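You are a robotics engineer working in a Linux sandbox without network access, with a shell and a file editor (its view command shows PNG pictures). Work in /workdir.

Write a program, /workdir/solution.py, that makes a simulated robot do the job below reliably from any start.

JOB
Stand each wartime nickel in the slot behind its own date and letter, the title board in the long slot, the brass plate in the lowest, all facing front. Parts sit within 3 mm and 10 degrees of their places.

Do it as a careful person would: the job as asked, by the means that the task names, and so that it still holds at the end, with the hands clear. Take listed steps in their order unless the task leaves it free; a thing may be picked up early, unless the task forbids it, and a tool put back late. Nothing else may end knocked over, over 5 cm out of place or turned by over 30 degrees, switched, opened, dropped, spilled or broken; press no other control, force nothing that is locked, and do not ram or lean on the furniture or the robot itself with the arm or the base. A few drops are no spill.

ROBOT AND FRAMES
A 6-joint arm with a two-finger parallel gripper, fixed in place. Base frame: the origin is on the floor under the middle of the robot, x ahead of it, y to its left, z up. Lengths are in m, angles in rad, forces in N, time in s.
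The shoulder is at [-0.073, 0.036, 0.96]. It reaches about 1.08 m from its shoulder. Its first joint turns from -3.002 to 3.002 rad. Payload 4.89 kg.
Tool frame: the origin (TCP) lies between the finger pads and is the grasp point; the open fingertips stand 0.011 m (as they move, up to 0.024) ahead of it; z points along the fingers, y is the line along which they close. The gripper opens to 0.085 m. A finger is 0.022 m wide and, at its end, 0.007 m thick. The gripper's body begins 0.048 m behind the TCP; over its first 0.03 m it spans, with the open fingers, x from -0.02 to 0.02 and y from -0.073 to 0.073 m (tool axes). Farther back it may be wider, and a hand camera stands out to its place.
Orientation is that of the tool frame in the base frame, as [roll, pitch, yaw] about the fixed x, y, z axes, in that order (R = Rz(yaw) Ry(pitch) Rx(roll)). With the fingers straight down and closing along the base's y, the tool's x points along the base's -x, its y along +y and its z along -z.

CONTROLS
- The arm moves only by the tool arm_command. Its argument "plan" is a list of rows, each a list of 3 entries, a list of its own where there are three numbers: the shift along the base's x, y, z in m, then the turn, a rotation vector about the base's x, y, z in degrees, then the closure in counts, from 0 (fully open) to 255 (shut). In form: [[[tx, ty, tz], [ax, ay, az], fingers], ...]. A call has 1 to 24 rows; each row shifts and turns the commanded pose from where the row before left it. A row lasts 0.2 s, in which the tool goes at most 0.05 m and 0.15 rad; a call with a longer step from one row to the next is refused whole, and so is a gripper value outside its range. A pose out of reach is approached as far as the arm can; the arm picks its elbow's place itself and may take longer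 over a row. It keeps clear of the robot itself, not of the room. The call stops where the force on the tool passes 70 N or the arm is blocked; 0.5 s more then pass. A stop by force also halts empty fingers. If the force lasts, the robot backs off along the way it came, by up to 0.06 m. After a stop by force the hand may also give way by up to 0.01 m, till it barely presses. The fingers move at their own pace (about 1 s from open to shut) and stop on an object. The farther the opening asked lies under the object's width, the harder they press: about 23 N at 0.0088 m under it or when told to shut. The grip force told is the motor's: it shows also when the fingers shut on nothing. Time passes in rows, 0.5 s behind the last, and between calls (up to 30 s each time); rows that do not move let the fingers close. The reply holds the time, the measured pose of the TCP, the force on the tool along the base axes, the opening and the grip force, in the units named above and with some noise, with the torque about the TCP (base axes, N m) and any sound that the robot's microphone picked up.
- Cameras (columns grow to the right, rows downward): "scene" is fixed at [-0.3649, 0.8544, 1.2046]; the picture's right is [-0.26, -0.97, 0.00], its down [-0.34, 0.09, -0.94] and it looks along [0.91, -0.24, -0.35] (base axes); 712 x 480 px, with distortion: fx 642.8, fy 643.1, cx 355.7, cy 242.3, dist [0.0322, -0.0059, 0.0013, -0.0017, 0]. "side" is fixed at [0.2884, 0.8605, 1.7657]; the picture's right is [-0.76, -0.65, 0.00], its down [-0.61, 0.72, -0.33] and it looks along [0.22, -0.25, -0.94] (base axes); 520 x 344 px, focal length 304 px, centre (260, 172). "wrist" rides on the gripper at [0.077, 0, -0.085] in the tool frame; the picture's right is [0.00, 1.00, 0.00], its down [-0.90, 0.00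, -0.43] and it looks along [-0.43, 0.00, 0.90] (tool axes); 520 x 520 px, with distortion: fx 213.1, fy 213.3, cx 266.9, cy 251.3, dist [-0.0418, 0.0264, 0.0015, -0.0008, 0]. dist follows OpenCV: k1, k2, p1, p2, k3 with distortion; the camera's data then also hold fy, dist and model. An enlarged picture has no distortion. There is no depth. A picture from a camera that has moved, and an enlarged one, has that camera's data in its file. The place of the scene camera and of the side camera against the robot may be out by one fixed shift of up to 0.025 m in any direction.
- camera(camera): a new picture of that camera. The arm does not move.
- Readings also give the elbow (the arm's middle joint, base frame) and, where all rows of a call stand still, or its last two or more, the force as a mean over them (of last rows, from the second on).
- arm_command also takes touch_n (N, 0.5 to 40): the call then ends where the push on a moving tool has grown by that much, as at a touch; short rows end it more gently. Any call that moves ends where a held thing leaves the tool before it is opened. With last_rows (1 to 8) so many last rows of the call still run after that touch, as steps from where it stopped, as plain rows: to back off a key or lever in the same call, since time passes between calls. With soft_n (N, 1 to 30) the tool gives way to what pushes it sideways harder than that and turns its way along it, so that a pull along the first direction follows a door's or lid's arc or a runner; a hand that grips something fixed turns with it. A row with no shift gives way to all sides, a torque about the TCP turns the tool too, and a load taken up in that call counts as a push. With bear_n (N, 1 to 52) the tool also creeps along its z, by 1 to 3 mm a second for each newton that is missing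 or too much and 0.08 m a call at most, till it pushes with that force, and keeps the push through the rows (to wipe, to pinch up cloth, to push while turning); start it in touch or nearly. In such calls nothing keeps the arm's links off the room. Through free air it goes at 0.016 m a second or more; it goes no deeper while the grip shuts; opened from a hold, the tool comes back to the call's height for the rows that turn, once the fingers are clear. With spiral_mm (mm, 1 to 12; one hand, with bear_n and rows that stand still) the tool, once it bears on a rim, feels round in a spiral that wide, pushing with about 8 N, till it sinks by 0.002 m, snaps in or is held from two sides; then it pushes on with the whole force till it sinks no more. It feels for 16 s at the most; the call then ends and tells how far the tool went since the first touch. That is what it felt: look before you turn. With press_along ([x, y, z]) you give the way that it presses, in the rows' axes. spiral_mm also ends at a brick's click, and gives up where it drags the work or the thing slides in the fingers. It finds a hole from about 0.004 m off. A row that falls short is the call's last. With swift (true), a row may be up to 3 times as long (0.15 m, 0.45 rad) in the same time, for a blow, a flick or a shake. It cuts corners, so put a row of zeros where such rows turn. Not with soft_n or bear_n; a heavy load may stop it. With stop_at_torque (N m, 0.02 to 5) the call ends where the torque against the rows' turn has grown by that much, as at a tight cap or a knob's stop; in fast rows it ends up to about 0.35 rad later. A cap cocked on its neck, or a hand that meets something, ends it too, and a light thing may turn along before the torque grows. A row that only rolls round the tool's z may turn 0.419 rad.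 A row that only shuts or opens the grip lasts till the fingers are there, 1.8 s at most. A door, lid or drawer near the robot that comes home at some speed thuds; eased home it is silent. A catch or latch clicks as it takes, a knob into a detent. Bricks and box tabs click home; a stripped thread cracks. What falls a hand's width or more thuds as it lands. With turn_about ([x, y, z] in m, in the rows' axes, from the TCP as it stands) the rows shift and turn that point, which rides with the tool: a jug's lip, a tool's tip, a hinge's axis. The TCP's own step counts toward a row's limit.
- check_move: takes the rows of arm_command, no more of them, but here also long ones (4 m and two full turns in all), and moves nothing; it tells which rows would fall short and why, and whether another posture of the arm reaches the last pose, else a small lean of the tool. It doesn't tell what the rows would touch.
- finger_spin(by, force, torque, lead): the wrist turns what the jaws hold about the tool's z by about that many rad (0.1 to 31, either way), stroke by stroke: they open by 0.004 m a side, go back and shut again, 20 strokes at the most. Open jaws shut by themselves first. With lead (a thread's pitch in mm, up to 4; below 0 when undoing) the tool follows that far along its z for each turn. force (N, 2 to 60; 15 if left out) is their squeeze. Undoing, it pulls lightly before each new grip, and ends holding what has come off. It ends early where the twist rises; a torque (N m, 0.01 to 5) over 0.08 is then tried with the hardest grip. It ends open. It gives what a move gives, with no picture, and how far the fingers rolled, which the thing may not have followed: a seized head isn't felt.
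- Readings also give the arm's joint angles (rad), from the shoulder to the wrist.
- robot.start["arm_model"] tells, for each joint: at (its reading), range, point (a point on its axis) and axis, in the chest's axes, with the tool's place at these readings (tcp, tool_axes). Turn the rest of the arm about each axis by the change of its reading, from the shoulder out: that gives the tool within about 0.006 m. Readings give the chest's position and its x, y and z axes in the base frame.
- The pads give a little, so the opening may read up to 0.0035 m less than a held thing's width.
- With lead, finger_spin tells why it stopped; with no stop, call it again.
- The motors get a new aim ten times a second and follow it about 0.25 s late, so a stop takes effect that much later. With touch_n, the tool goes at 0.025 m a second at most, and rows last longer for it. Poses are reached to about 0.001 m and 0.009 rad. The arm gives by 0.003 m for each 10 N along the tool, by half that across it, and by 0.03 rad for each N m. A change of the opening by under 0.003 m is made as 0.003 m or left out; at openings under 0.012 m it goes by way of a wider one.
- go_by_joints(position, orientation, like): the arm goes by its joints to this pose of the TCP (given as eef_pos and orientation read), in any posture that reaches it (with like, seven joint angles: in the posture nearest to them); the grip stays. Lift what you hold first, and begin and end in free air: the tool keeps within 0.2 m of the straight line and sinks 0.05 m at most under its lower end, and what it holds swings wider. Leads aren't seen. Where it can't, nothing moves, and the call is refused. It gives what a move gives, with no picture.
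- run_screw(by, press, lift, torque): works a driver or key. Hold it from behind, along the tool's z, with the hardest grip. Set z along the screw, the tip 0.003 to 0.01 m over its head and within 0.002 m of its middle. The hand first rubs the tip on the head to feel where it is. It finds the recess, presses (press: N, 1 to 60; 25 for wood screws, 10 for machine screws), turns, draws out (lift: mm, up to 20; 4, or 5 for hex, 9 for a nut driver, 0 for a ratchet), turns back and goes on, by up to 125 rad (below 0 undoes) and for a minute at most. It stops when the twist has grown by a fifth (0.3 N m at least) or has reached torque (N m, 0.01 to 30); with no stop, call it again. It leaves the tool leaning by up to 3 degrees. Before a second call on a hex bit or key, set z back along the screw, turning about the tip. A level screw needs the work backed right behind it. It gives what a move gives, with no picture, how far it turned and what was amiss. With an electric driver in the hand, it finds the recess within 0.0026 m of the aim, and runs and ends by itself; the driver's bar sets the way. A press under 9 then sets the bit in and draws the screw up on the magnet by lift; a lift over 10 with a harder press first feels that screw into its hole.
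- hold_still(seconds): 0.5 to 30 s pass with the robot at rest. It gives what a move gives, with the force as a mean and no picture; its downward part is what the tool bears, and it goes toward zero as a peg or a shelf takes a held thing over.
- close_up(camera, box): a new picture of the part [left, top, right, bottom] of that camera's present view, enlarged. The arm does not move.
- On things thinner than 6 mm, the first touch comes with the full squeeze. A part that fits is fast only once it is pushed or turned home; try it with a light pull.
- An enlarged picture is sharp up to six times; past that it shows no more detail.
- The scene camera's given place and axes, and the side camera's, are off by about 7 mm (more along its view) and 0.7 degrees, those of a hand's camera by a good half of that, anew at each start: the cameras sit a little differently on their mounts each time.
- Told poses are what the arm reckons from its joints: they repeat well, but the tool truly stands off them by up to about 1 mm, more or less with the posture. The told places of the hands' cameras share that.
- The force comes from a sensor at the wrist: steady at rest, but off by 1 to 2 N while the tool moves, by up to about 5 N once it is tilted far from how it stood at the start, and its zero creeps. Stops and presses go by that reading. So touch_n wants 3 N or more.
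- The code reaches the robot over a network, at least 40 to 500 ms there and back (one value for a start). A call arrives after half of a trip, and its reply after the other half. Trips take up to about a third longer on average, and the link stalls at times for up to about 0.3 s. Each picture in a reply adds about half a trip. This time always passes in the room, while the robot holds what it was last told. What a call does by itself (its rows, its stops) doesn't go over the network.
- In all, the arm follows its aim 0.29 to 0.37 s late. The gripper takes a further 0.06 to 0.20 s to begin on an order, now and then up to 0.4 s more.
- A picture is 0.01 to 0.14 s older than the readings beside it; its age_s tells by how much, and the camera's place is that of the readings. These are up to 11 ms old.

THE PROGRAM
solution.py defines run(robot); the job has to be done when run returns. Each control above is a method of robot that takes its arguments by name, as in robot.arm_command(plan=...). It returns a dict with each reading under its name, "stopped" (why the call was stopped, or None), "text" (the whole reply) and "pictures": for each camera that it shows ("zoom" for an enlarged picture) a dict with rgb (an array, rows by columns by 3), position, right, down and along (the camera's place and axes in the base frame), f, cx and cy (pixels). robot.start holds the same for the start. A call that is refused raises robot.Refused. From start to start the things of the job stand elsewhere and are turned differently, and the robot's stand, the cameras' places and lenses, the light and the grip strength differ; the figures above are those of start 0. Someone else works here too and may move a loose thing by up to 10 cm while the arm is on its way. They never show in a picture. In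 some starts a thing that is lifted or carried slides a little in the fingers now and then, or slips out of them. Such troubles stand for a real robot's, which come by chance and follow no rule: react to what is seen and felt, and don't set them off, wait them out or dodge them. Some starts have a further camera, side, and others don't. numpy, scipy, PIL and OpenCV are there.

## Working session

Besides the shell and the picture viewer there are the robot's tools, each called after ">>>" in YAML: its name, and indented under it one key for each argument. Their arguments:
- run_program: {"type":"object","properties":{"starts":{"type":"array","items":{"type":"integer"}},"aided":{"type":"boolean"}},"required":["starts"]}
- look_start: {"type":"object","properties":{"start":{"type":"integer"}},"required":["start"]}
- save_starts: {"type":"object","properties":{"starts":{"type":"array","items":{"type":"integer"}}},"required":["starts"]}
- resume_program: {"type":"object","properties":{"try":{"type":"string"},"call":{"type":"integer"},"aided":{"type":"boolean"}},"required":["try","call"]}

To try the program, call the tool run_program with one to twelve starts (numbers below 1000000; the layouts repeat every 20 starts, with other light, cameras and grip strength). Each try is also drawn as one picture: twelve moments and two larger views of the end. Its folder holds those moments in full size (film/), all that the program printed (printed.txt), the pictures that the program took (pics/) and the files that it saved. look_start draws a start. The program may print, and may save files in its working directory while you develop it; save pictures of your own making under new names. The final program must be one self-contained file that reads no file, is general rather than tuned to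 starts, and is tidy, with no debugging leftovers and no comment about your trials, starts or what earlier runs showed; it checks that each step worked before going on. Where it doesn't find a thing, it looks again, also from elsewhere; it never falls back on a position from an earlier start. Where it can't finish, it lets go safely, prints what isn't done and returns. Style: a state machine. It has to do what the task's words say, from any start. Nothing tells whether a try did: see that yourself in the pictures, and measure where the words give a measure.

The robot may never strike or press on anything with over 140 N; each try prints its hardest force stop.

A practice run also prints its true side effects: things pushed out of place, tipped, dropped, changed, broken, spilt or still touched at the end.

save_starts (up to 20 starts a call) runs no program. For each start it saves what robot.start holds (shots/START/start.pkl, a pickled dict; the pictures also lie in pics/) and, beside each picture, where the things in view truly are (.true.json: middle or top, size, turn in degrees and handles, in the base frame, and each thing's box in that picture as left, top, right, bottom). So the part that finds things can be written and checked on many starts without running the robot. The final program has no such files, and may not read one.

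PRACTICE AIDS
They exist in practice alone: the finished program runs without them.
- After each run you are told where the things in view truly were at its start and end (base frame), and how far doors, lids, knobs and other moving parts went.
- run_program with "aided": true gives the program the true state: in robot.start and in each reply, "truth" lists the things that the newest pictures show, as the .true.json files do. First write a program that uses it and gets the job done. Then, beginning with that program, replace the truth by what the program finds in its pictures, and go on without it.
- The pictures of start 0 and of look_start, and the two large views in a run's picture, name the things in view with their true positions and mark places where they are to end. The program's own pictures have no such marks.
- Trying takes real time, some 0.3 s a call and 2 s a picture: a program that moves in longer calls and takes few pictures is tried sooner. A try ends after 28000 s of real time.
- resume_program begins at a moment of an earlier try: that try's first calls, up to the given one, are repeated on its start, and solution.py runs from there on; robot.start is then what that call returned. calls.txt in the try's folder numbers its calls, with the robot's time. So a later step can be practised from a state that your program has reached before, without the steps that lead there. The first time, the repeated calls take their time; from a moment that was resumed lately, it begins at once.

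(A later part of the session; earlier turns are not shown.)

```bash
cd /workdir && cat src/f_job.py
```

```text
# ---------------------------------------------------------------- the job

MOST_STATES = 900
MOST_ATTEMPTS = 16
MOST_SEARCHES = 3
TOUCH = 5
STAND_OUTLINE = corners([0.26, 0.14, 0.04]) + [0, -0.012, 0.05]
AROUND = np.array([[-0.14, 0, 0.21], [-0.04, 0.11, 0.23], [0.06, 0, 0.23], [-0.04, -0.11, 0.23]])
# Shifts in mm along and across a slot at which to feel for it.
FEELS_BY_FACES = [(0, 0), (2.5, 0), (-2.5, 0), (5, 0), (-5, 0), (0, 1.8), (0, -1.8), (7.5, 0),
                  (-7.5, 0)]
FEELS_BY_EDGES = [(0, 0), (0, 2), (0, -2), (2, 0), (-2, 0), (0, 4), (0, -4), (0, 6)]


class Job:
    """The state machine. Each state is a method that returns the next one, or None at the end."""

    def __init__(self, robot):
        self.robot = robot
        self.arm = Arm(robot)
        self.eye = Eye(self.arm)
        self.room = Room(self.arm.base[2] - 0.2)
        self.planners = {kind: Planner(self.arm, kind, grasps_of(kind)) for kind in KINDS}
        self.chance = np.random.default_rng(0)
        self.part = None        # the part being dealt with
        self.fresh = None       # the part that has just been sighted
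        self.grasp = None
        self.in_hand = None     # the held part's frame in the tool's
        self.source = None      # the tool's pose on taking it
        self.target = None      # the frame at which it is to be set down
        self.leads = [(0, 0)]   # how far the slots have led the tool aside, in the stand's axes
        self.misses = 0
        self.scans = 0
        self.inspected = False

    def run(self):
        state = self.find_stand
        for _ in range(MOST_STATES):
            state = self.step(state)
            if state is None:
                return
        if self.in_hand is not None:
            self.step(self.put_back)
        self.finish()

    def step(self, state):
        try:
            return state()
        except Slipped:
            return self.lose
        except self.robot.Refused:
            return self.regain

    # ------------------------------------------------------------ moving and looking

    def headroom(self, tools):
        """How far the tool must rise for the arm and its load to clear all that stands."""
        boxes = self.room.fixtures() + self.room.others()
        top = max(self.room.table + 0.1, *(carry(f, corners(size))[:, 2].max() for f, size in boxes))
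        points = hand_points(0.05)
        if self.in_hand is not None:
            points = np.vstack([points, carry(self.in_hand, corners(self.part.kind.size))])
        lowest = min(carry(tools, points)[..., 2].min(),
                     self.arm.links(tools)[..., 2].min() - LINK_RADIUS)
        return max(top + 18 * MM - lowest, 0)

    def aloft(self, tool):
        return shifted(tool, UP * self.headroom(tool))

    def cross_to(self, goal, rest=2):
        """Goes up and across until the tool is over the goal, clear of all that stands."""
        start, over = self.aloft(self.arm.aim), self.aloft(goal)
        extra = UP * self.headroom(np.array(self.arm.path(start, over, 0.05)))
        route = [shifted(start, extra)] * 2 if distance(start, self.arm.aim) > 3 * MM else []
        return self.arm.move(*route, shifted(over, extra), over, rest=rest)

    def come_down_on(self, goal):
        """Goes over the goal and down to it, feeling its way. Tells whether it got there."""
        if not self.cross_to(goal):
            return False
        self.arm.tare()
        return self.arm.move(self.aloft(goal), goal, step=0.012, touch=TOUCH)

    def view_from(self, place, points, like=None):
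        self.cross_to(self.eye.vantage(place, points, self.arm.aim if like is None else like))
        return self.eye.look(points)

    def view_of_face(self, frame, kind, also=(), side=0.0):
        """A view of a part that stands at the frame, and of some more points."""
        outline = np.vstack([carry(frame, corners(kind.size + [0.03, 0.02, 0.01])), *also])
        offset = (turn(UP * side) @ frame)[:3, 1] * -0.115 + UP * 0.185
        return self.view_from(frame[:3, 3] + offset * (1.35 if kind is TITLE else 1), outline)

    def scan_views(self):
        """Wide views of the table, first of where the stand was or the fixed camera looks."""
        scene, stand = self.robot.start["pictures"]["scene"], self.room.stand
        aim = scene["position"] + scene["along"] * 1.15 if stand is None else stand[:3, 3]
        for side in np.array([0, 30, -30, 60, -60, 90, -90]) + self.chance.normal(0, 4, 7):
            angle = np.clip(bearing(aim - self.arm.base) + side * DEG, -2.6, 2.6)
            spot = self.arm.base * [1, 1, 0] + heading(angle) * 0.74 + UP * self.room.table
            area = carry(upright(spot, angle), corners([0.42, 0.5, 0]))
            yield self.view_from(spot - 0.1 * heading(angle) + 0.42 * UP, area,
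                                 tool_pose(spot, angle + math.pi))

    def resight_stand(self, toward=(0, 0, 0), like=None):
        """Looks at the stand from its front, or else for it. Gives the view, or None."""
        for retry in range(3):
            stand = self.room.stand
            place = np.array(toward) * [0.5, 0.2, 0] + [0, -0.04, 0.3 + 0.03 * retry]
            view = self.view_from(carry(stand, place), carry(stand, STAND_OUTLINE), like)
            if self.room.note_stand(view, True):
                if distance(stand, self.room.stand) < 15 * MM:
                    return view
            elif not any(self.room.note_stand(wide, True) for wide in self.scan_views()):
                break
            like = None
        return None

    # ------------------------------------------------------------ finding things

    def find_stand(self):
        self.scans += 1
        for view in self.scan_views() if self.scans <= MOST_SEARCHES else []:
            for rise in (0, 0.035, -0.035):
                found = self.room.spot_stand(view, self.room.table + rise, LOOSE)
                if found:
                    self.room.stand = found[0]
                    return self.calibrate
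        return self.find_stand if self.scans < MOST_SEARCHES else self.finish

    def calibrate(self):
        """Fits the camera's mount and the stand's frame to views from several sides."""
        room, groups = self.room, []
        stances = ((0, -28), (-80, 0), (-140, 10), (0, 12), (80, -20), (140, 0))
        for yaw, tilt in stances * 2:
            middle = carry(room.stand, LABELS.mean(axis=0))
            tool = tool_pose(middle, bearing(self.arm.base - middle) + yaw * DEG)
            tool = tool @ turn([0, tilt * DEG, 0]) @ pose(-CAMERA[:3, 3] + [0.035, 0, -0.25])
            self.cross_to(self.arm.drawn_in(tool, 10 * MM))
            view = self.eye.look(carry(room.stand, STAND_OUTLINE))
            found = (track([view], room.stand, room.labels, LOOSE, 10 * MM, 8)
                     or room.spot_stand(view, room.stand[2, 3], LOOSE))
            if found:
                groups.append(found[1])
                if self.fit_mount(sum(groups, []), found[0]) > 0.9:
                    groups = groups[-1:]
                    self.fit_mount(groups[0], found[0])
            if len(groups) == len(stances):
                break
        if len(groups) < 3:
            return self.find_stand
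        views = [group[0].view for group in groups]
        scores = sum(np.array([date_scores(view, room.stand @ label.place, label.size[0], "dark")
                               for label in room.labels]) for view in views)
        dates = [DATES[k] for k in linear_sum_assignment(-scores)[1]]
        room.labels = [label_print(k, date) for k, date in enumerate(dates)]
        for label, date in zip(LABELS, dates):
            room.named[date].mouth = label + LABEL_TO_SLOT
        self.fit_mount(sight_all(views, room.stand, room.labels, 2 * MM), room.stand)
        room.table = room.stand[2, 3]
        return self.survey

    def fit_mount(self, sightings, prior):
        """Sets the mount and the stand's frame; gives the worst view's error in pixels."""
        views = {s.view for s in sightings}
        spread = np.r_[[5 * MM] * 3, [0.6 * DEG] * 3, LOOSE]

        def misfit(change):
            for view in views:
                view.set_mount(change[:6] * spread[:6])
            frame = nudged(prior, change[6:] * spread[6:])
            return np.concatenate([s.misfit(frame) / 0.3 for s in sightings] + [change])
        change = least_squares(misfit, np.zeros(12), loss="soft_l1", f_scale=2.0).x
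        misfit(change)
        self.eye.mount = change[:6] * spread[:6]
        self.room.stand = nudged(prior, change[6:] * spread[6:])
        return max(np.median([np.abs(s.misfit(self.room.stand)).mean()
                              for s in sightings if s.view is view]) for view in views)

    def survey_spots(self):
        """Frames to look at from the front: beside the stand, and around the parts found there."""
        room, seen = self.room, []
        middle = bearing(room.stand[:3, 3] - self.arm.base)
        for radius, side in ((0.77, 25), (0.84, 38), (0.66, 32), (0.84, 14), (0.74, 55)):
            for angle in middle + (np.array([side, -side]) + self.chance.normal(0, 1.5, 2)) * DEG:
                spot = self.arm.base * [1, 1, 0] + heading(angle) * radius + UP * (room.table + 0.04)
                yield upright(spot, angle - math.pi / 2)
            for _ in range(2):
                found = [part.pose for part in room.parts if part.pose is not None and not part.moved]
                if found:
                    seen.append(max(found, key=lambda frame: min(
                        [1 / (1 + distance(frame, room.stand))] + [distance(frame, s) for s in seen])))
                    yield seen[-1]

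    def survey(self):
        """Looks over the trays until each part that has not been handled yet is found."""
        def missing():
            return [part for part in self.room.parts if part.pose is None and not part.moved]
        for spot in self.survey_spots():
            if not missing():
                break
            outward = self.arm.outward(spot[:3, 3])
            like = tool_pose(spot[:3, 3], bearing(-outward), np.cross(outward, UP) * 0.5)
            area = carry(spot, corners([0.32, 0.27, 0]))
            self.room.note_standing(self.view_from(carry(spot, [0, -0.23, 0.26]), area, like))
        for part in missing():
            part.searches += 1
        return self.choose

    def search(self):
        """Looks for a part where it may have come to lie, from several sides."""
        part, room = self.part, self.room
        part.mislay()
        part.searches += 1
        for spot in room.landing_spots(part, self.chance.uniform(0, math.tau)):
            found = self.locate(part, spot)
            if found and np.linalg.norm((found[0][:3, 3] - spot)[:2]) > 0.07:
                found = self.locate(part, np.array([*found[0][:2, 3], spot[2]]))
            if found:
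                self.fresh = room.note_part(part, *found)
                break
        return self.choose

    def locate(self, part, spot):
        """The part's frame near that spot and the views that show its lettering; or None."""
        axes = upright(spot, bearing(spot - self.arm.base))
        area = carry(axes, corners([0.2, 0.2, 0.04]) * (1.35 if part.kind is TITLE else 1))
        places = carry(axes, AROUND + self.chance.normal(0, 8 * MM, AROUND.shape))
        views = [self.view_from(place, area) for place in places]
        found = self.room.by_lettering(views, part) or self.room.by_outline(views, part, spot)
        if found and not found[1] and abs(found[0][2, 1]) < 0.5:
            return orient(views + [self.view_of_face(found[0], part.kind)], part, found[0])
        return found

    # ------------------------------------------------------------ choosing

    def plan(self, part, last=False):
        """The next move for a part as (cost, grasp, target), now or once all others are placed."""
        room, planner = self.room, self.planners[part.kind]
        others = room.others(part, seated=last)
        obstacles = room.fixtures() + others
        if self.in_hand is not None:
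            take = np.where([grasp is self.grasp for grasp in planner.grasps], 0, np.inf)
        else:
            take = planner.stance(part.pose, obstacles, True,
                                  [grasp not in part.barred for grasp in planner.grasps])
        targets = [room.seat_of(part)]
        cost, grasp, first = planner.first_move(take, targets, obstacles)
        if cost > REGRASP_COST + 7:
            targets += room.stopovers(part, others, self.arm.base)
            cost, grasp, first = planner.first_move(take, targets, obstacles)
        return cost, grasp, targets[first]

    def urgency(self, part, cost):
        """How much harder the part would be to place later on. Front rows go first."""
        if part.berth is not None:
            return math.inf
        return min(self.plan(part, last=True)[0], 50) - cost - 10 * part.mouth[1]

    def choose(self):
        room = self.room
        todo = [part for part in room.parts if not part.placed
                and part.attempts < MOST_ATTEMPTS and part.searches < MOST_SEARCHES]
        if not todo:
            return self.finish if self.inspected else self.inspect
        for self.part in todo:
            if self.part.pose is None:
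                return self.survey if self.part.last is None else self.search
            if self.part.leans and self.part.attempts < MOST_ATTEMPTS / 2:
                return self.straighten
        free = [part for part in todo if not room.covered(part, room.seat_of(part), room.others(part))]
        clear = [part for part in free if not room.covered(part, part.pose, room.others(part))]
        for group, kind in itertools.product((clear, free), KINDS):
            costs = {part: self.plan(part)[0] for part in group if part.kind is kind}
            ready = [part for part, cost in costs.items() if cost < math.inf]
            if ready:
                self.part = max(ready, key=lambda part: len(ready) > 1 and self.urgency(part, costs[part]))
                return self.sight_part
        self.part = min(todo, key=lambda part: part.attempts)
        self.part.attempts += 4
        self.part.barred.clear()
        return self.search

    # ------------------------------------------------------------ one part

    def sight_part(self):
        part, room = self.part, self.room
        if part is self.fresh:
            return self.take
        if part.moved:
            return self.search if part.berth is None else self.verify
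        for side in (0, 30 * DEG):
            if room.note_resting(self.view_of_face(part.rest, part.kind, side=side), part):
                return self.take
        part.attempts += 1
        for other in room.parts:
            if not other.moved:
                other.mislay()
        return self.survey

    def close_on(self, frame):
        """Brings the fingers round the part at that frame and shuts them. Tells whether it is held."""
        arm, grasp = self.arm, self.grasp
        entry, *onward = grasp.ways_in(frame)
        before = entry @ pose([0, 0, -self.part.kind.overlap - 8 * MM])
        tip = [0, 0, fingertip(grasp.width)]
        self.fresh, self.inspected = None, False
        arm.set_opening(grasp.wide)
        if not self.come_down_on(before):
            return False
        arm.settle(before, tip)
        if arm.move(shifted(arm.aim, (entry - before)[:3, 3]), step=4 * MM, rest=1, touch=TOUCH):
            arm.settle(entry, tip)
        if distance(arm.tool, entry) < 2.5 * MM:
            if onward:
                trim = (arm.aim - entry)[:3, 3]
                arm.move(*(shifted(tool, trim) for tool in onward), step=2 * MM)
            if arm.grip(grasp.width):
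                self.source, self.in_hand = arm.tool, inverse(grasp.tool)
                self.in_hand[[0, 2], 3] = (inverse(arm.tool) @ frame)[[0, 2], 3]
                return True
        arm.open(grasp.wide)
        arm.move(arm.aim @ inverse(entry) @ before, step=0.01)
        return False

    def take(self):
        part = self.part
        part.attempts += 1
        cost, self.grasp, _ = self.plan(part)
        if cost == math.inf:
            self.fresh = None
            return self.choose
        if not self.close_on(self.planners[part.kind].leant(part.pose, self.grasp)):
            part.barred.append(self.grasp)
            return self.sight_part
        part.mislay()
        part.moved, self.misses = True, 0
        return self.lift

    def straighten(self):
        """Pinches the top of a part that leans in its slot, which sets it upright."""
        part, room = self.part, self.room
        part.attempts += 3
        part.leans = False
        planner = Planner(self.arm, part.kind, pinches_of(part.kind))
        self.target = room.seat_of(part)
        costs = planner.stance(self.target, room.fixtures() + room.others(part), True)
        self.grasp = planner.grasps[costs.argmin()]
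        if costs.min() < math.inf and self.close_on(planner.leant(self.target, self.grasp)):
            return self.release
        return self.choose

    def lift(self):
        self.arm.move(shifted(self.arm.aim, UP * (self.part.kind.rest_height + 5 * MM)),
                      step=6 * MM, rest=0)
        return self.sight_slot

    def sight_slot(self):
        """Sights the stand with the part in hand, and settles on the slot to put it in."""
        cost, _, self.target = self.plan(self.part)
        if cost < math.inf and self.room.in_stand(self.target):
            stand = self.room.stand
            if not self.resight_stand(carry(inverse(stand), self.target[:3, 3]), self.goal()):
                return self.put_back
            self.target = self.room.stand @ inverse(stand) @ self.target
            if distance(stand, self.room.stand) > 3 * MM:
                cost, _, self.target = self.plan(self.part)
        if cost == math.inf:
            return self.put_back
        return self.insert if self.room.in_stand(self.target) else self.lay_down

    def goal(self, along=0, across=0):
        """The tool's pose with the part at its target, shifted along and across the slot."""
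        frame = self.planners[self.part.kind].leant(self.target, self.grasp)
        shift = np.median(self.leads, axis=0) + [along * MM, across * MM]
        return shifted(frame @ inverse(self.in_hand), self.room.stand[:3, :2] @ shift)

    def push(self, goal, force, soft=True):
        """Lowers the part on the goal and presses. Gives by how much it stays too high."""
        arm, depth = self.arm, self.part.kind.slot_depth
        foot = carry(inverse(goal), carry(goal, self.in_hand[:3, 3])
                     - UP * (np.abs(self.target[2, :3]) @ self.part.kind.size) / 2)
        arm.settle(shifted(goal, UP * (arm.aim - goal)[2, 3]), foot)
        arm.move(shifted(arm.aim, UP * ((goal - arm.aim)[2, 3] + depth + 3 * MM)),
                 step=3 * MM, rest=0, touch=TOUCH)
        arm.press(force, soft)
        return (arm.tool - goal)[2, 3]

    def draw_out(self, goal, height):
        """Lifts the part until it is that high over the goal, and goes there."""
        over = shifted(goal, UP * height)
        risen = shifted(self.arm.aim, UP * (over - self.arm.aim)[2, 3])
        self.arm.move(risen, risen, over, step=6 * MM)

    def insert(self):
        """A part that has slid down in the fingers is in the slot although the tool stays high."""
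        depth, goal = self.part.kind.slot_depth, self.goal()
        arrived = self.come_down_on(shifted(goal, UP * (depth + HOVER)))
        gap = self.push(goal, self.grasp.force) if arrived else (self.arm.tool - goal)[2, 3]
        if abs(gap) < 1.5 * MM:
            led = (self.arm.tool - goal)[:3, 3] @ self.room.stand[:3, :2]
            self.leads.append(np.median(self.leads, axis=0) + led)
        if -4 * MM < gap < (6 if self.part.kind is HOLDER else 3) * MM:
            return self.release
        self.misses += 1
        self.draw_out(goal, max(gap, 0) + depth + 8 * MM)
        if self.misses == 1:
            return self.sight_slot
        return self.feel_about if 0 < gap < depth + 2 * HOVER else self.put_back

    def feel_about(self):
        """Sets a part straight on the wood before the slot, then finds the slot by touch."""
        depth, force = self.part.kind.slot_depth, self.grasp.force
        self.draw_out(self.goal(0, -7), (self.arm.aim - self.goal())[2, 3])
        rim = self.push(self.goal(0, -7), 1.6 * force, soft=False)
        if rim < 0.32 * depth:
            return self.release
        for feel in FEELS_BY_FACES if self.grasp.by_faces else FEELS_BY_EDGES:
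            self.draw_out(self.goal(*feel), rim + 8 * MM)
            if rim - self.push(self.goal(*feel), force) > 0.68 * depth:
                return self.release
        self.draw_out(self.goal(), rim + 8 * MM)
        return self.put_back

    def let_go(self):
        """Eases off slowly, lest the stand should rock; then opens and draws back."""
        arm = self.arm
        arm.move(arm.tool, step=1.2 * MM, rest=1)
        self.in_hand = None
        arm.open(self.grasp.narrow)
        arm.move(arm.aim @ pose([0, 0, -self.part.kind.overlap - 8 * MM]), step=0.012, rest=0)

    def release(self):
        self.part.pose, self.part.berth = self.target, inverse(self.room.stand) @ self.target
        self.part.barred.clear()
        self.let_go()
        return self.verify

    def set_down(self, goal, height):
        if self.come_down_on(shifted(goal, UP * height)):
            self.arm.press(4)
        self.part.last = self.arm.tool @ self.in_hand
        self.let_go()
        return self.search

    def lay_down(self):
        """Leaves the held part on a tray, to be taken anew."""
        self.part.barred.clear()
        return self.set_down(self.goal(), 4 * MM)

    def put_back(self):
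        """Sets the held part down where it was taken from."""
        self.part.barred.append(self.grasp)
        self.part.attempts += 2
        return self.set_down(self.source, self.part.kind.rest_height + HOVER)

    def verify(self):
        """Checks that the part stands down in the slot, and which way round."""
        part, room, views = self.part, self.room, []
        for side in (0, 60 * DEG, -60 * DEG):
            labels = carry(room.stand, LABELS)
            nearest = labels[np.argsort(np.linalg.norm(labels - part.pose[:3, 3], axis=1))[:4]]
            also = (nearest[:, None] + corners([0.05, 0.05, 0])).reshape(-1, 3)
            views.append(self.view_of_face(part.pose, part.kind, also, side))
            stand_seen = room.note_stand(views[-1], False)
            if room.note_slotted(views, part) and (part.placed or len(views) > 1):
                self.fresh = part
                return self.choose
            if not stand_seen:
                self.resight_stand()
        part.mislay()
        return self.choose

    # ------------------------------------------------------------ troubles and the end

    def lose(self):
        """The part has slipped out: it is to be looked for under the hand."""
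        self.part.mislay()
        self.part.read = False
        self.part.last, self.in_hand = self.arm.tool @ self.in_hand, None
        return self.choose

    def regain(self):
        """After a refused call: takes new readings and goes on from where the arm is."""
        self.arm.read(self.robot.hold_still(seconds=0.5))
        self.arm.aim = self.arm.tool
        if self.in_hand is not None:
            return self.put_back
        return self.choose if self.room.parts[0].mouth is not None else self.find_stand

    def inspect(self):
        """Checks once more that all the placed parts still stand as they should."""
        self.inspected = True
        view = self.resight_stand([0, -0.5, 0])
        for self.part in [part for part in self.room.parts if part.placed]:
            if not (view and self.room.note_slotted([view], self.part) and self.part.placed):
                self.verify()
        return self.choose

    def finish(self):
        self.arm.move(shifted(self.aloft(self.arm.aim), UP * 0.03))
        missing = [part.name for part in self.room.parts if not part.placed]
        print("Not done: " + ", ".join(missing) if missing else "All parts stand in their slots.")


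def run(robot):
    Job(robot).run()
```

```bash
cd /workdir && cat src/c_arm.py src/d_plan.py src/zz_dev.py
```

```text
# ---------------------------------------------------------------- the arm

FULL_OPENING = 85.3 * MM
HALF_FINGER = 11 * MM
LINK_RADIUS = 50 * MM
ROLL_LIMIT = 2.98
LEAST_SPARE = 3 * MM
ROOMY = 5 * MM
GIVE = 0.56 * MM    # how far the commanded pose runs ahead of the tool for each newton borne
DOWNWARD = pose(rotation=np.diag([1.0, -1.0, -1.0]))
CAMERA = pose([0.077, 0, -0.085], [[0, -0.9036, -0.4283], [1, 0, 0], [0, -0.4283, 0.9036]])


class Slipped(Exception):
    """The held part has left the fingers."""


def tool_pose(position, yaw, tilt=(0, 0, 0)):
    """Fingers down with the camera toward yaw, then tipped by the rotation vector tilt."""
    return pose(position) @ turn(tilt) @ turn(UP * yaw) @ DOWNWARD


def yaw_and_tilt(tool):
    axis = np.cross(-UP, tool[:3, 2])
    sine = np.linalg.norm(axis)
    tilt = axis / max(sine, 1e-9) * math.atan2(sine, -tool[2, 2])
    return bearing(turn(-tilt)[:3, :3] @ tool[:3, 0]), tilt


def fingertip(opening):
    """How far the fingertips stand ahead of the TCP at that opening."""
    return math.sqrt(0.0575 ** 2 - (opening / 2 - 0.0057) ** 2) - 0.033


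@functools.cache
def hand_points(opening):
    """Points on the outside of the hand, in the tool frame."""
    tip, half = fingertip(opening) / MM, opening / 2 / MM
    outer = [(11, half + 6.5, tip), (11, half + 12.5, tip - 7), (11, half + 12.5, tip - 39),
             (14, half + 28, tip - 44), (14, half + 32.5, tip - 51),
             (14, 62 + 0.16 * half, -65 - 0.5 * half)]
    pad = [(11, half, tip), (11, half, tip - 37.5)]
    links = [(20, half + 12, tip - 44), (20, 20, -80), (37.5, 20, -100)]
    palm = [(20, 15, -48), (20, 0, -48), (37.5, 0, -100)]
    lines = ((outer, (2, 6, 3, 2, 5)), (pad, (7,)), (links, (5, 3)), (palm, (2, 6)))
    sections = np.vstack([np.linspace(start, end, count, endpoint=False) for line, counts in lines
                          for start, end, count in zip(line, line[1:], counts)])
    points = [sections * [x, y, 1] for x in np.linspace(-1, 1, 5) for y in (-1, 1)]
    points += [lattice([32, 26, 32], 3) + [82, 0, -98], lattice([24, 36, 40], 3) + [-42, 0, -100]]
    return np.vstack(points) * MM


def clearances(points, boxes, radius=0.0):
    """How far each set of balls keeps from the boxes (frame, size), up to ROOMY; below zero inside."""
    flat = np.ascontiguousarray(points.reshape(-1, 3).T, np.float32)
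    low, high = flat.min(axis=1, initial=9), flat.max(axis=1, initial=-9)
    least = np.full(flat.shape[1], ROOMY, np.float32)
    for frame, size in boxes:
        half = size / 2 + radius
        extent = np.abs(frame[:3, :3]) @ half + ROOMY
        if (frame[:3, 3] > low - extent).all() and (frame[:3, 3] < high + extent).all():
            near = np.flatnonzero(flat[2] < np.float32(frame[2, 3] + extent[2]))
            back = inverse(frame).astype(np.float32)
            local = back[:3, :3] @ flat.take(near, axis=1) + back[:3, 3:]
            beyond = (np.abs(local) - np.float32(half)[:, None]).max(axis=0)
            least[near] = np.minimum(least[near], beyond)
    return least.reshape(points.shape[:-1]).min(axis=-1)


class Arm:
    """Moves the tool in rows and keeps track of the commanded and the measured pose."""

    def __init__(self, robot):
        self.robot = robot
        model = robot.start["arm_model"]
        points, axes = np.array(model["point"]), np.array(model["axis"])
        self.base = np.array(robot.start["chest position"]) + points[0]
        self.length = sum(np.linalg.norm(np.cross(b - a, axes[1]))
                          for a, b in ((points[1], points[3]), (points[3], points[4])))
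        self.offset = (points[6] - points[0]) @ axes[1]
        self.wrist = abs((points[6] - points[5]) @ axes[5])
        self.hand = (model["tcp"] - points[5]) @ axes[6]
        self.closure = 0
        self.held_width = None
        self.unloaded = 0.0
        self.read(robot.start)
        self.aim = self.tool

    def read(self, reply):
        self.tool = pose(reply["eef_pos"],
                         Rotation.from_euler("xyz", reply["orientation"]).as_matrix())
        self.opening = reply["grip_width"]
        self.load = reply["force"][2] - self.unloaded
        self.stopped = reply.get("stopped")
        if self.held_width is not None and self.opening < self.held_width - 1.5 * MM:
            self.held_width, self.aim = None, self.tool
            raise Slipped

    def wrist_at(self, tools):
        """The wrist's centre, the first joint's angle, its heading and the wrist link's way."""
        fingers = tools[..., :3, 2]
        centre = tools[..., :3, 3] - self.hand * fingers
        x, y = centre[..., 0] - self.base[0], centre[..., 1] - self.base[1]
        swing = np.arctan2(y, x) - np.arcsin(np.minimum(1, self.offset / np.hypot(x, y)))
        radial = np.stack([np.cos(swing), np.sin(swing), 0 * swing], axis=-1)
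        link = UP * (fingers * radial).sum(axis=-1, keepdims=True) - radial * fingers[..., 2:]
        return centre, swing, radial, link / (np.linalg.norm(link, axis=-1, keepdims=True) + 1e-9)

    def posture(self, tools):
        """The reach to spare, the first joint's angle and the last joint's at each tool pose."""
        centre, swing, radial, link = self.wrist_at(tools)
        joint = centre - self.wrist * link - self.base
        spare = self.length - np.hypot((joint * radial).sum(axis=-1), joint[..., 2])
        across, along = ((link * tools[..., :3, axis]).sum(axis=-1) for axis in (1, 0))
        return spare, swing, np.arctan2(across, -along)

    def spare(self, tools):
        """The reach to spare at each tool pose; below zero where the arm cannot take it."""
        spare, _, roll = self.posture(tools)
        return np.where((np.abs(roll) < ROLL_LIMIT) & (spare < 0.5), spare, -1.0)

    def links(self, tools):
        """Points along the middle of the hand's body, the wrist and the forearm's end."""
        centre, _, radial, link = self.wrist_at(tools)
        joint = centre - self.wrist * link
        forearm = joint - self.offset * np.cross(UP, radial)
        chain = [tools[..., :3, 3] - 0.135 * tools[..., :3, 2], centre, joint, forearm,
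                 0.7 * forearm + 0.3 * self.base]
        return np.concatenate([np.linspace(start, end, 4, axis=-2)
                               for start, end in zip(chain, chain[1:])], axis=-2)

    def outward(self, point):
        return heading(bearing(point - self.base))

    def drawn_in(self, tool, spare=LEAST_SPARE):
        """The pose, moved toward the robot as far as it takes to reach it."""
        for _ in range(20):
            lack = spare - self.posture(tool)[0]
            if lack < 0.1 * MM:
                break
            tool = shifted(tool, -lack * self.outward(tool[:3, 3]))
        return tool

    def path(self, start, goal, step):
        """Poses from start to goal, turning the way round that the wrist allows."""
        (yaw, tilt), (goal_yaw, goal_tilt) = yaw_and_tilt(start), yaw_and_tilt(goal)
        (_, swing, roll), (_, goal_swing, goal_roll) = self.posture(start), self.posture(goal)
        sweep = goal_yaw - yaw
        sweep += math.tau * round((goal_swing - swing - goal_roll + roll - sweep) / math.tau)
        count = math.ceil(max(distance(start, goal) / step, 1,
                              (abs(sweep) + np.linalg.norm(goal_tilt - tilt)) / 0.135))
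        return [tool_pose(start[:3, 3] + (goal - start)[:3, 3] * share,
                          yaw + sweep * share, tilt + (goal_tilt - tilt) * share)
                for share in np.arange(1, count + 1) / count]

    def move(self, *goals, step=0.04, rest=2, touch=None):
        """Goes through the goals and rests for some rows. Tells whether it got there."""
        poses = [self.aim]
        for start, goal in zip((self.aim, *goals), goals):
            for tool in map(self.drawn_in, self.path(start, goal, step)):
                poses += self.path(poses[-1], tool, 0.048)
        poses += [poses[-1]] * rest
        options = {"touch_n": touch} if touch else {}
        for first in range(0, len(poses) - 1, 24):
            stretch = poses[first:first + 25]
            rows = [[(b - a)[:3, 3].tolist(), np.degrees(turn_between(a, b)).tolist(), self.closure]
                    for a, b in zip(stretch, stretch[1:])]
            self.read(self.robot.arm_command(plan=rows, **options))
            self.aim = stretch[-1]
            if (self.stopped or distance(self.aim, self.tool) > 6 * MM
                    or angle_between(self.aim, self.tool) > 3 * DEG):
                self.aim = self.tool
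                return False
        if rest and (distance(self.aim, self.tool) > 2 * MM
                     or angle_between(self.aim, self.tool) > 1 * DEG):
            self.aim = self.tool
        return True

    def tare(self):
        """Takes the present force reading, with the tool in free air, for no load."""
        self.unloaded, self.load = self.unloaded + self.load, 0.0

    def press(self, force, soft=True):
        """Presses straight down with that force; if soft, it gives way to the sides."""
        rows = [[[0, 0, 0], [0, 0, 0], self.closure]] * 12
        for _ in range(3):
            self.read(self.robot.arm_command(plan=rows, bear_n=max(force + self.unloaded, 1),
                                             press_along=[0, 0, -1], **{"soft_n": 1} if soft else {}))
            self.aim = shifted(self.tool, -UP * GIVE * max(self.load, 0))
            if self.load > 0.65 * force:
                break

    def set_opening(self, opening):
        self.held_width = None
        self.closure = int(np.clip(round(255 * (1 - opening / FULL_OPENING)), 0, 255))

    def open(self, opening):
        self.set_opening(opening)
        self.move(rest=3)

    def grip(self, width):
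        """Shuts the fingers. Tells whether they hold something of that width."""
        self.open(width - 12 * MM)
        if abs(self.opening - width) < 2.5 * MM:
            self.held_width = self.opening
        return self.held_width is not None

    def settle(self, goal, point):
        """Trims the commanded pose until this point of the tool stands where the goal puts it."""
        for _ in range(4):
            error = carry(goal, point) - carry(self.tool, point)
            if np.linalg.norm(error[:2]) < 0.35 * MM and abs(error[2]) < 0.8 * MM:
                break
            if not self.move(shifted(self.aim, np.clip(0.85 * error, -2 * MM, 2 * MM)), rest=1):
                break


class Eye:
    """The hand camera: where to hold it, and its pictures."""

    def __init__(self, arm):
        self.arm = arm
        self.mount = np.zeros(6)
        picture = arm.robot.start["pictures"]["wrist"]
        self.focal, self.centre = picture["f"], np.array([picture["cx"], picture["cy"]])
        self.width = picture["rgb"].shape[0]

    def pixels(self, tool, points):
        local = carry(inverse(nudged(tool @ CAMERA, self.mount)), points)
        return self.centre + self.focal * local[:, :2] / np.maximum(local[:, 2:], 1 * MM)

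    def look(self, points):
        """A picture enlarged around the points."""
        pixels = np.clip(self.pixels(self.arm.tool, points), 0, self.width)
        side = np.clip(1.06 * np.ptp(pixels, axis=0).max() + 6, self.width / 6, self.width)
        low = np.clip((pixels.min(0) + pixels.max(0) - side) / 2, 0, self.width - side)
        box = [int(value) for value in (*low, *(low + side))]
        reply = self.arm.robot.close_up(camera="wrist", box=box)
        return View(reply["pictures"]["zoom"], self.mount)

    def vantage(self, place, points, like):
        """A tool pose near like in its turn, the camera near place and the points in clear view."""
        tilt = np.cross(self.arm.outward(place), UP)
        turns = [like] + [tool_pose(place, yaw * DEG, tilt * lean * DEG)
                          for yaw in range(0, 360, 20) for lean in (0, 15, 30)]
        best, least = self.arm.aim, math.inf
        for tool in turns:
            wanted = pose(place - tool[:3, :3] @ CAMERA[:3, 3], tool[:3, :3])
            tool = self.arm.drawn_in(wanted, 10 * MM)
            pixels = self.pixels(tool, points)
            hidden = np.maximum(np.maximum([20, 20] - pixels, pixels - [500, 268]), 0).max()
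            cost = hidden / 10 + distance(tool, wanted) / 0.02 + angle_between(tool, like)
            if self.arm.spare(tool) > 0 and cost < least:
                best, least = tool, cost
        return best


# ---------------------------------------------------------------- planning a grasp

STEEPEST = 61 * DEG
HOVER = 12 * MM
REGRASP_COST = 8
TILTS = np.arange(-6, 7) * 7.5 * DEG


class Grasp:
    """A way to hold a part: the tool's pose in the part's frame and the openings used.

    slack is the room left between part and fingers on the way in, and give a shift of the
    hand that is allowed for where the fingertips go right down to what the part lies on.
    """

    def __init__(self, tip, width, by_faces, cost, slack, give=np.zeros(3)):
        self.width, self.by_faces, self.cost, self.give = width, by_faces, cost, give
        self.force = 12 if cost < 6 else 7
        self.tool = tip @ pose([0, 0, -fingertip(width)])
        self.wide, self.narrow = width + slack * MM, width + 6.3 * MM
        self.tight = self.narrow > FULL_OPENING

    def points(self, opening):
        """The hand in the part's frame: open, shut, and open on its way in."""
        points = hand_points(opening)
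        return carry(self.tool, np.vstack([points, hand_points(self.width)[::3],
                                           points[::2] - [0, 0, 20 * MM]])) + self.give

    def ways_in(self, frame):
        """The tool's poses from beside the part to where the fingers shut.

        Where they barely span a lying part, one finger pushes it along while the other swings
        down past its far edge.
        """
        goal = frame @ self.tool
        if not self.tight:
            return [goal]
        across = goal[:3, 1] * (1 if goal[2, 1] > 0 else -1)
        axis = np.cross(across, frame[:3, 1] * np.sign(frame[2, 1]))
        hinge = pose(frame[:3, 3] - across * self.width / 2)
        return [shifted(hinge @ turn(axis * roll * DEG) @ inverse(hinge) @ goal, across * push * MM)
                for push, roll in zip((-5, *np.linspace(2, 8, 10)), (9, *np.linspace(9, 0, 10)))]


def from_above(point, yaw, tilt, overlap):
    """The fingertips' pose when they overlap a top edge at that point by so much."""
    return tool_pose(point - UP * overlap / 2, yaw, tilt) @ pose([0, 0, overlap / 2])


def grasps_of(kind):
    """All the grasps of a kind of part, whichever of its edges is uppermost."""
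    for spin, roll in itertools.product(QUARTER_TURNS, HALF_TURNS):
        width, thickness, height = (np.abs(spin[:3, :3]) @ kind.size).round(4)
        top, overlap = UP * height / 2, 7 * MM if kind is PLATE else kind.overlap
        for tilt, share in itertools.product(TILTS, (0, -0.15, 0.15, -0.3, 0.3)):
            tip = from_above(top + [share * width, 0, 0], 0, [0, tilt, 0], overlap)
            yield Grasp(spin @ tip @ roll, thickness, True, 4 * (kind is PLATE) + 2 * abs(share), 10)
        for tilt in TILTS[1:-1] if width < FULL_OPENING - 10 * MM else []:
            tip = from_above(top, math.pi / 2, [tilt, 0, 0], kind.overlap)
            yield Grasp(spin @ tip @ roll, width, False, 4 * (kind is not PLATE), 14)
        # A part that lies is pinched by its edges with one corner of the fingertips.
        shares = [] if width > FULL_OPENING else [0] if kind is TITLE else [0.2, 0.38]
        tilts = np.array([30, 37.5, 45, 52.5, 60, 75, 90]) * DEG
        for tilt, side, share, under in itertools.product(tilts, (-1, 1), shares, (0, 4 * MM)):
            corner = [0, side * (thickness / 2 + under), share * height]
            tip = tool_pose(corner, math.pi / 2, [side * tilt, 0, 0])
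            yield Grasp(spin @ tip @ pose([-side * HALF_FINGER, 0, 0]) @ roll, width, False,
                        (6 if under else 8) + 4 * share, 20 if kind is TITLE else 14,
                        carry(spin, [0, 0 if under else -side * 3 * MM, 0]))


def pinches_of(kind):
    """Shallow grasps of the top edge, opened wide enough for a part that leans."""
    for tilt, yaw in itertools.product(TILTS, (0, math.pi)):
        tip = from_above(UP * kind.size[2] / 2, yaw, [0, tilt, 0], 10 * MM)
        yield Grasp(tip, kind.size[1], True, 0, 28)


def is_upright(frame):
    return abs(frame[2, 1]) < 0.05


def leaning(frame, kind, lean):
    """The part leant in its slot."""
    height = np.abs(frame[2, :3]) @ kind.size
    pivot = pose(frame[:3, 3] + UP * (kind.slot_depth - height) / 2)
    return pivot @ turn(np.cross(frame[:3, 1], UP) * lean) @ inverse(pivot) @ frame


class Planner:
    """Chooses among some grasps of one kind of part."""

    def __init__(self, arm, kind, grasps):
        self.arm, self.kind = arm, kind
        body = [(np.eye(4), kind.size)]
        self.grasps = [g for g in grasps
                       if clearances(carry(g.tool, hand_points(g.wide)), body) > 3 * MM]
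        self.tools = np.array([g.tool for g in self.grasps])
        self.by_faces = np.array([g.by_faces for g in self.grasps])
        self.cost = np.array([g.cost for g in self.grasps])
        self.taking = np.array([g.points(g.wide) for g in self.grasps], np.float32)
        self.leaving = np.array([g.points(g.narrow) for g in self.grasps], np.float32)

    def reach(self, frame):
        """For each grasp the cost of the arm's posture, and the part's frame leant to suit it."""
        arm, kind = self.arm, self.kind
        leans = np.array([0, -0.5, 0.5, -1, 1] if is_upright(frame) else [0]) * kind.lean
        frames = np.array([leaning(frame, kind, lean) for lean in leans])
        tools = frames[:, None] @ self.tools
        spare = np.min([arm.spare(tools), arm.spare(tools @ pose([0, 0, -kind.overlap - 8 * MM])),
                        arm.spare(shifted(tools, UP * (kind.slot_depth + HOVER))),
                        arm.spare(shifted(tools, UP * 55 * MM)) + 9 * MM], axis=0)
        tilt = np.arccos(np.clip(-tools[..., 2, 2], -1, 1))
        cost = (np.abs(leans[:, None]) / (0.6 * DEG) + np.maximum(14 * MM - spare, 0) / (4 * MM)
                + tilt / (30 * DEG) + np.maximum(tilt - 45 * DEG, 0) / (10 * DEG)
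                + np.maximum(np.abs(arm.posture(tools)[2]) - 2.8, 0) * 10)
        cost[(spare < LEAST_SPARE) | (tilt > STEEPEST)] = np.inf
        cost[1:, ~self.by_faces] = np.inf
        return cost.min(axis=0), frames[cost.argmin(axis=0)]

    def stance(self, frame, obstacles, taking, among=True):
        """For each grasp the cost of taking or leaving the part at that frame."""
        cost, frames = self.reach(frame)
        cost[~(np.isfinite(cost) & among)] = np.inf
        open_ones = np.flatnonzero(np.isfinite(cost))
        tools = frames[open_ones] @ self.tools[open_ones]
        points = carry(frames[open_ones].astype(np.float32),
                       (self.taking if taking else self.leaving)[open_ones])
        room = np.minimum(clearances(points, obstacles),
                          clearances(self.arm.links(tools), obstacles, LINK_RADIUS))
        cost[open_ones] += np.where(room > 1 * MM, (ROOMY - room) / (1.5 * MM), np.inf)
        if not taking:
            pads = tools[:, :3, 3] + 10 * MM * tools[:, :3, 2] - frame[:3, 3]
            cost[open_ones] += np.abs(pads @ np.cross(frame[:3, 1], UP)) * 4 / self.kind.size[0]
        return cost

    def first_move(self, take, targets, obstacles):
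        """The cheapest way to targets[0], where need be with new grasps at the other targets.

        take is the cost of each grasp at the start. Gives the whole cost, the first grasp and
        the number of the first target.
        """
        among = np.isfinite(take) | (len(targets) > 1)
        leave = np.array([self.stance(target, obstacles, False, among) for target in targets])
        left = np.r_[0, np.full(len(targets) - 1, np.inf)]
        if len(targets) > 1:
            retake = np.array([self.stance(target, obstacles, True) for target in targets[1:]])
            for _ in range(3):
                onward = (leave + left[:, None]).min(axis=0) + self.cost
                left[1:] = REGRASP_COST + (retake + onward).min(axis=1)
        total = take + self.cost + leave + left[:, None]
        target, grasp = np.unravel_index(total.argmin(), total.shape)
        return total.min(), self.grasps[grasp], target

    def leant(self, frame, grasp):
        return self.reach(frame)[1][self.grasps.index(grasp)]



# ======== DEV HOOK (not in final) ========
import pickle as _pk, traceback as _tb, time as _time
np.set_printoptions(precision=1, suppress=True, linewidth=200)
_T0 = _time.time(); _LOG = []; _F = open("dev.txt", "w") if __name__ != "solution" else None
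def dbg(*a): print(*a, file=_F, flush=True)
class _Spy:
    def __init__(s, r): s.r = r; s.start = r.start; s.Refused = r.Refused; s.n = 0; s.truth = {}; s.last = r.start; s.job = None; s.state = ""; s.t = 0
    def __getattr__(s, name):
        def call(**kw):
            if s.n > 1300 or _time.time() - _T0 > 2400: raise SystemError("dev budget spent")
            try: rep = getattr(s.r, name)(**kw)
            except s.r.Refused as e: dbg("   REFUSED", s.n, str(e)[:300]); s.n += 1; raise
            s.n += 1
            if "time" in rep: s.last = rep; s.t = rep["time"]
            if rep.get("stopped") and "as much as was asked" not in rep["stopped"]: dbg("   STOP", s.n, s.state, rep["stopped"][:110], np.array(rep["eef_pos"]) * 1000, rep["force"])
            for line in rep["text"].split("\n"):
                if any(k in line for k in ("sound", "heard", "short")): dbg("   TEXT", s.n, line[:160])
            if rep.get("pictures"):
                j = s.job; s.things = rep.get("truth"); r = j.room
                pic = dict(list(rep["pictures"].values())[0]); pic["rgb"] = cv2.imencode(".jpg", pic["rgb"], [1, 97])[1]
                _LOG.append(dict(n=s.n, pic=pic, state=s.state, tool=j.arm.tool, mount=j.eye.mount, stand=r.stand, table=r.table, part=j.part and j.part.name,
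                                 parts={p.name: {k: getattr(p, k) for k in ("pose", "rest", "last", "berth", "shade", "moved", "placed", "mouth")} for p in r.parts},
                                 in_hand=j.in_hand, truth=rep.get("truth"), opening=j.arm.opening))
            return rep
        return call
def _near(spy, frame, key):
    T = [t for t in (getattr(spy, "things", None) or []) if key in t["name"]]
    if not T or frame is None: return ""
    t = min(T, key=lambda t: np.linalg.norm(np.array(t["centre"]) - frame[:3, 3]))
    e = (frame[:3, 3] - t["centre"]) @ frame[:3, :3] * 1000
    return f"err{e} yaw{(bearing(frame[:, 0]) / DEG - t['yaw'] + 180) % 360 - 180:.1f} tilt{math.degrees(math.acos(min(1, frame[2, 2]))):.0f}/{t['tilt']}"
_KEY = lambda p: "holder" if p.kind is HOLDER else p.name
def run(robot):
    spy = _Spy(robot); job = Job(spy); spy.job = job; room = job.room
    push0 = job.push
    def push(goal, force, soft=True):
        gap = push0(goal, force, soft); d = inverse(job.target) @ job.arm.tool @ job.in_hand
        dbg(f"    push {force:.0f}N gap {gap * 1000:.1f} at{d[:3, 3] * 1000} rot{turn_between(np.eye(4), d) / DEG}", spy.last["force"], spy.last["moment"]); return gap
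    job.push = push
    fo0 = fit_outline
    def fo(*a):
        F, sc = fo0(*a); dbg(f"    outline {sc:.2f} {F[:3, 3] * 1000}"); return F, sc
    globals()["fit_outline"] = fo
    np0 = room.note_part
    def npart(part, frame, views):
        q = np0(part, frame, views); d = inverse(room.seat_of(q)) @ frame
        dbg(f"    noted {q.name} placed={q.placed} seen{len(views)}", f"{d[:3, 3] * 1000} {turn_between(np.eye(4), d) / DEG}" if room.in_stand(frame) else f"at{frame[:3, 3] * 1000} up{-frame[2, 1]:.2f}", _near(spy, frame, _KEY(q))); return q
    room.note_part = npart
    state = globals().get("_first", lambda j: j.find_stand)(job)
    try:
        for _ in range(500):
            if not state: break
            name = spy.state = state.__name__; t0 = _time.process_time(); n0 = spy.n
            state = job.step(state); p = job.part; extra = ""
            if name in ("calibrate",): extra = f"mount{job.eye.mount * 1000} table {room.table:.4f}"
            if name in ("calibrate", "sight_slot", "find_stand") and room.stand is not None: extra += " " + _near(spy, room.stand @ pose([0, 0, .035]), "stand") + f" {room.stand[:3, 3] * 1000} {bearing(room.stand[:, 0]) / DEG:.2f}"
            if name == "inspect": extra = f"leads {np.median(job.leads, axis=0) * 1000}"
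            if name == "survey": extra = "missing " + str([q.name for q in room.parts if q.pose is None and not q.placed])
            if name == "choose" and p: extra = p.name
            if name == "sight_part": extra = _near(spy, p.pose, _KEY(p))
            if name == "take" and job.in_hand is not None: g = job.grasp; extra = f"{'F' if g.by_faces else 'E' if g.force == 12 else 'C'} cost={g.cost:.1f} z={g.tool[:3, 2]} tilt={math.degrees(math.acos(min(1, -job.arm.tool[2, 2]))):.0f} spare={job.arm.posture(job.arm.tool)[0] * 1000:.0f} w={job.arm.opening}"
            if name not in ("lift", "release", "choose") or state.__name__ not in ("sight_slot", "verify", "sight_part"):
                dbg(f"[{n0}-{spy.n} t{spy.t:.0f} c{_time.process_time() - t0:.1f}] {name} {p.name if p else ''} {extra}")
    except Exception:
        dbg(_tb.format_exc()); raise
    finally:
        _pk.dump(_LOG, open("log.pkl", "wb"))
```

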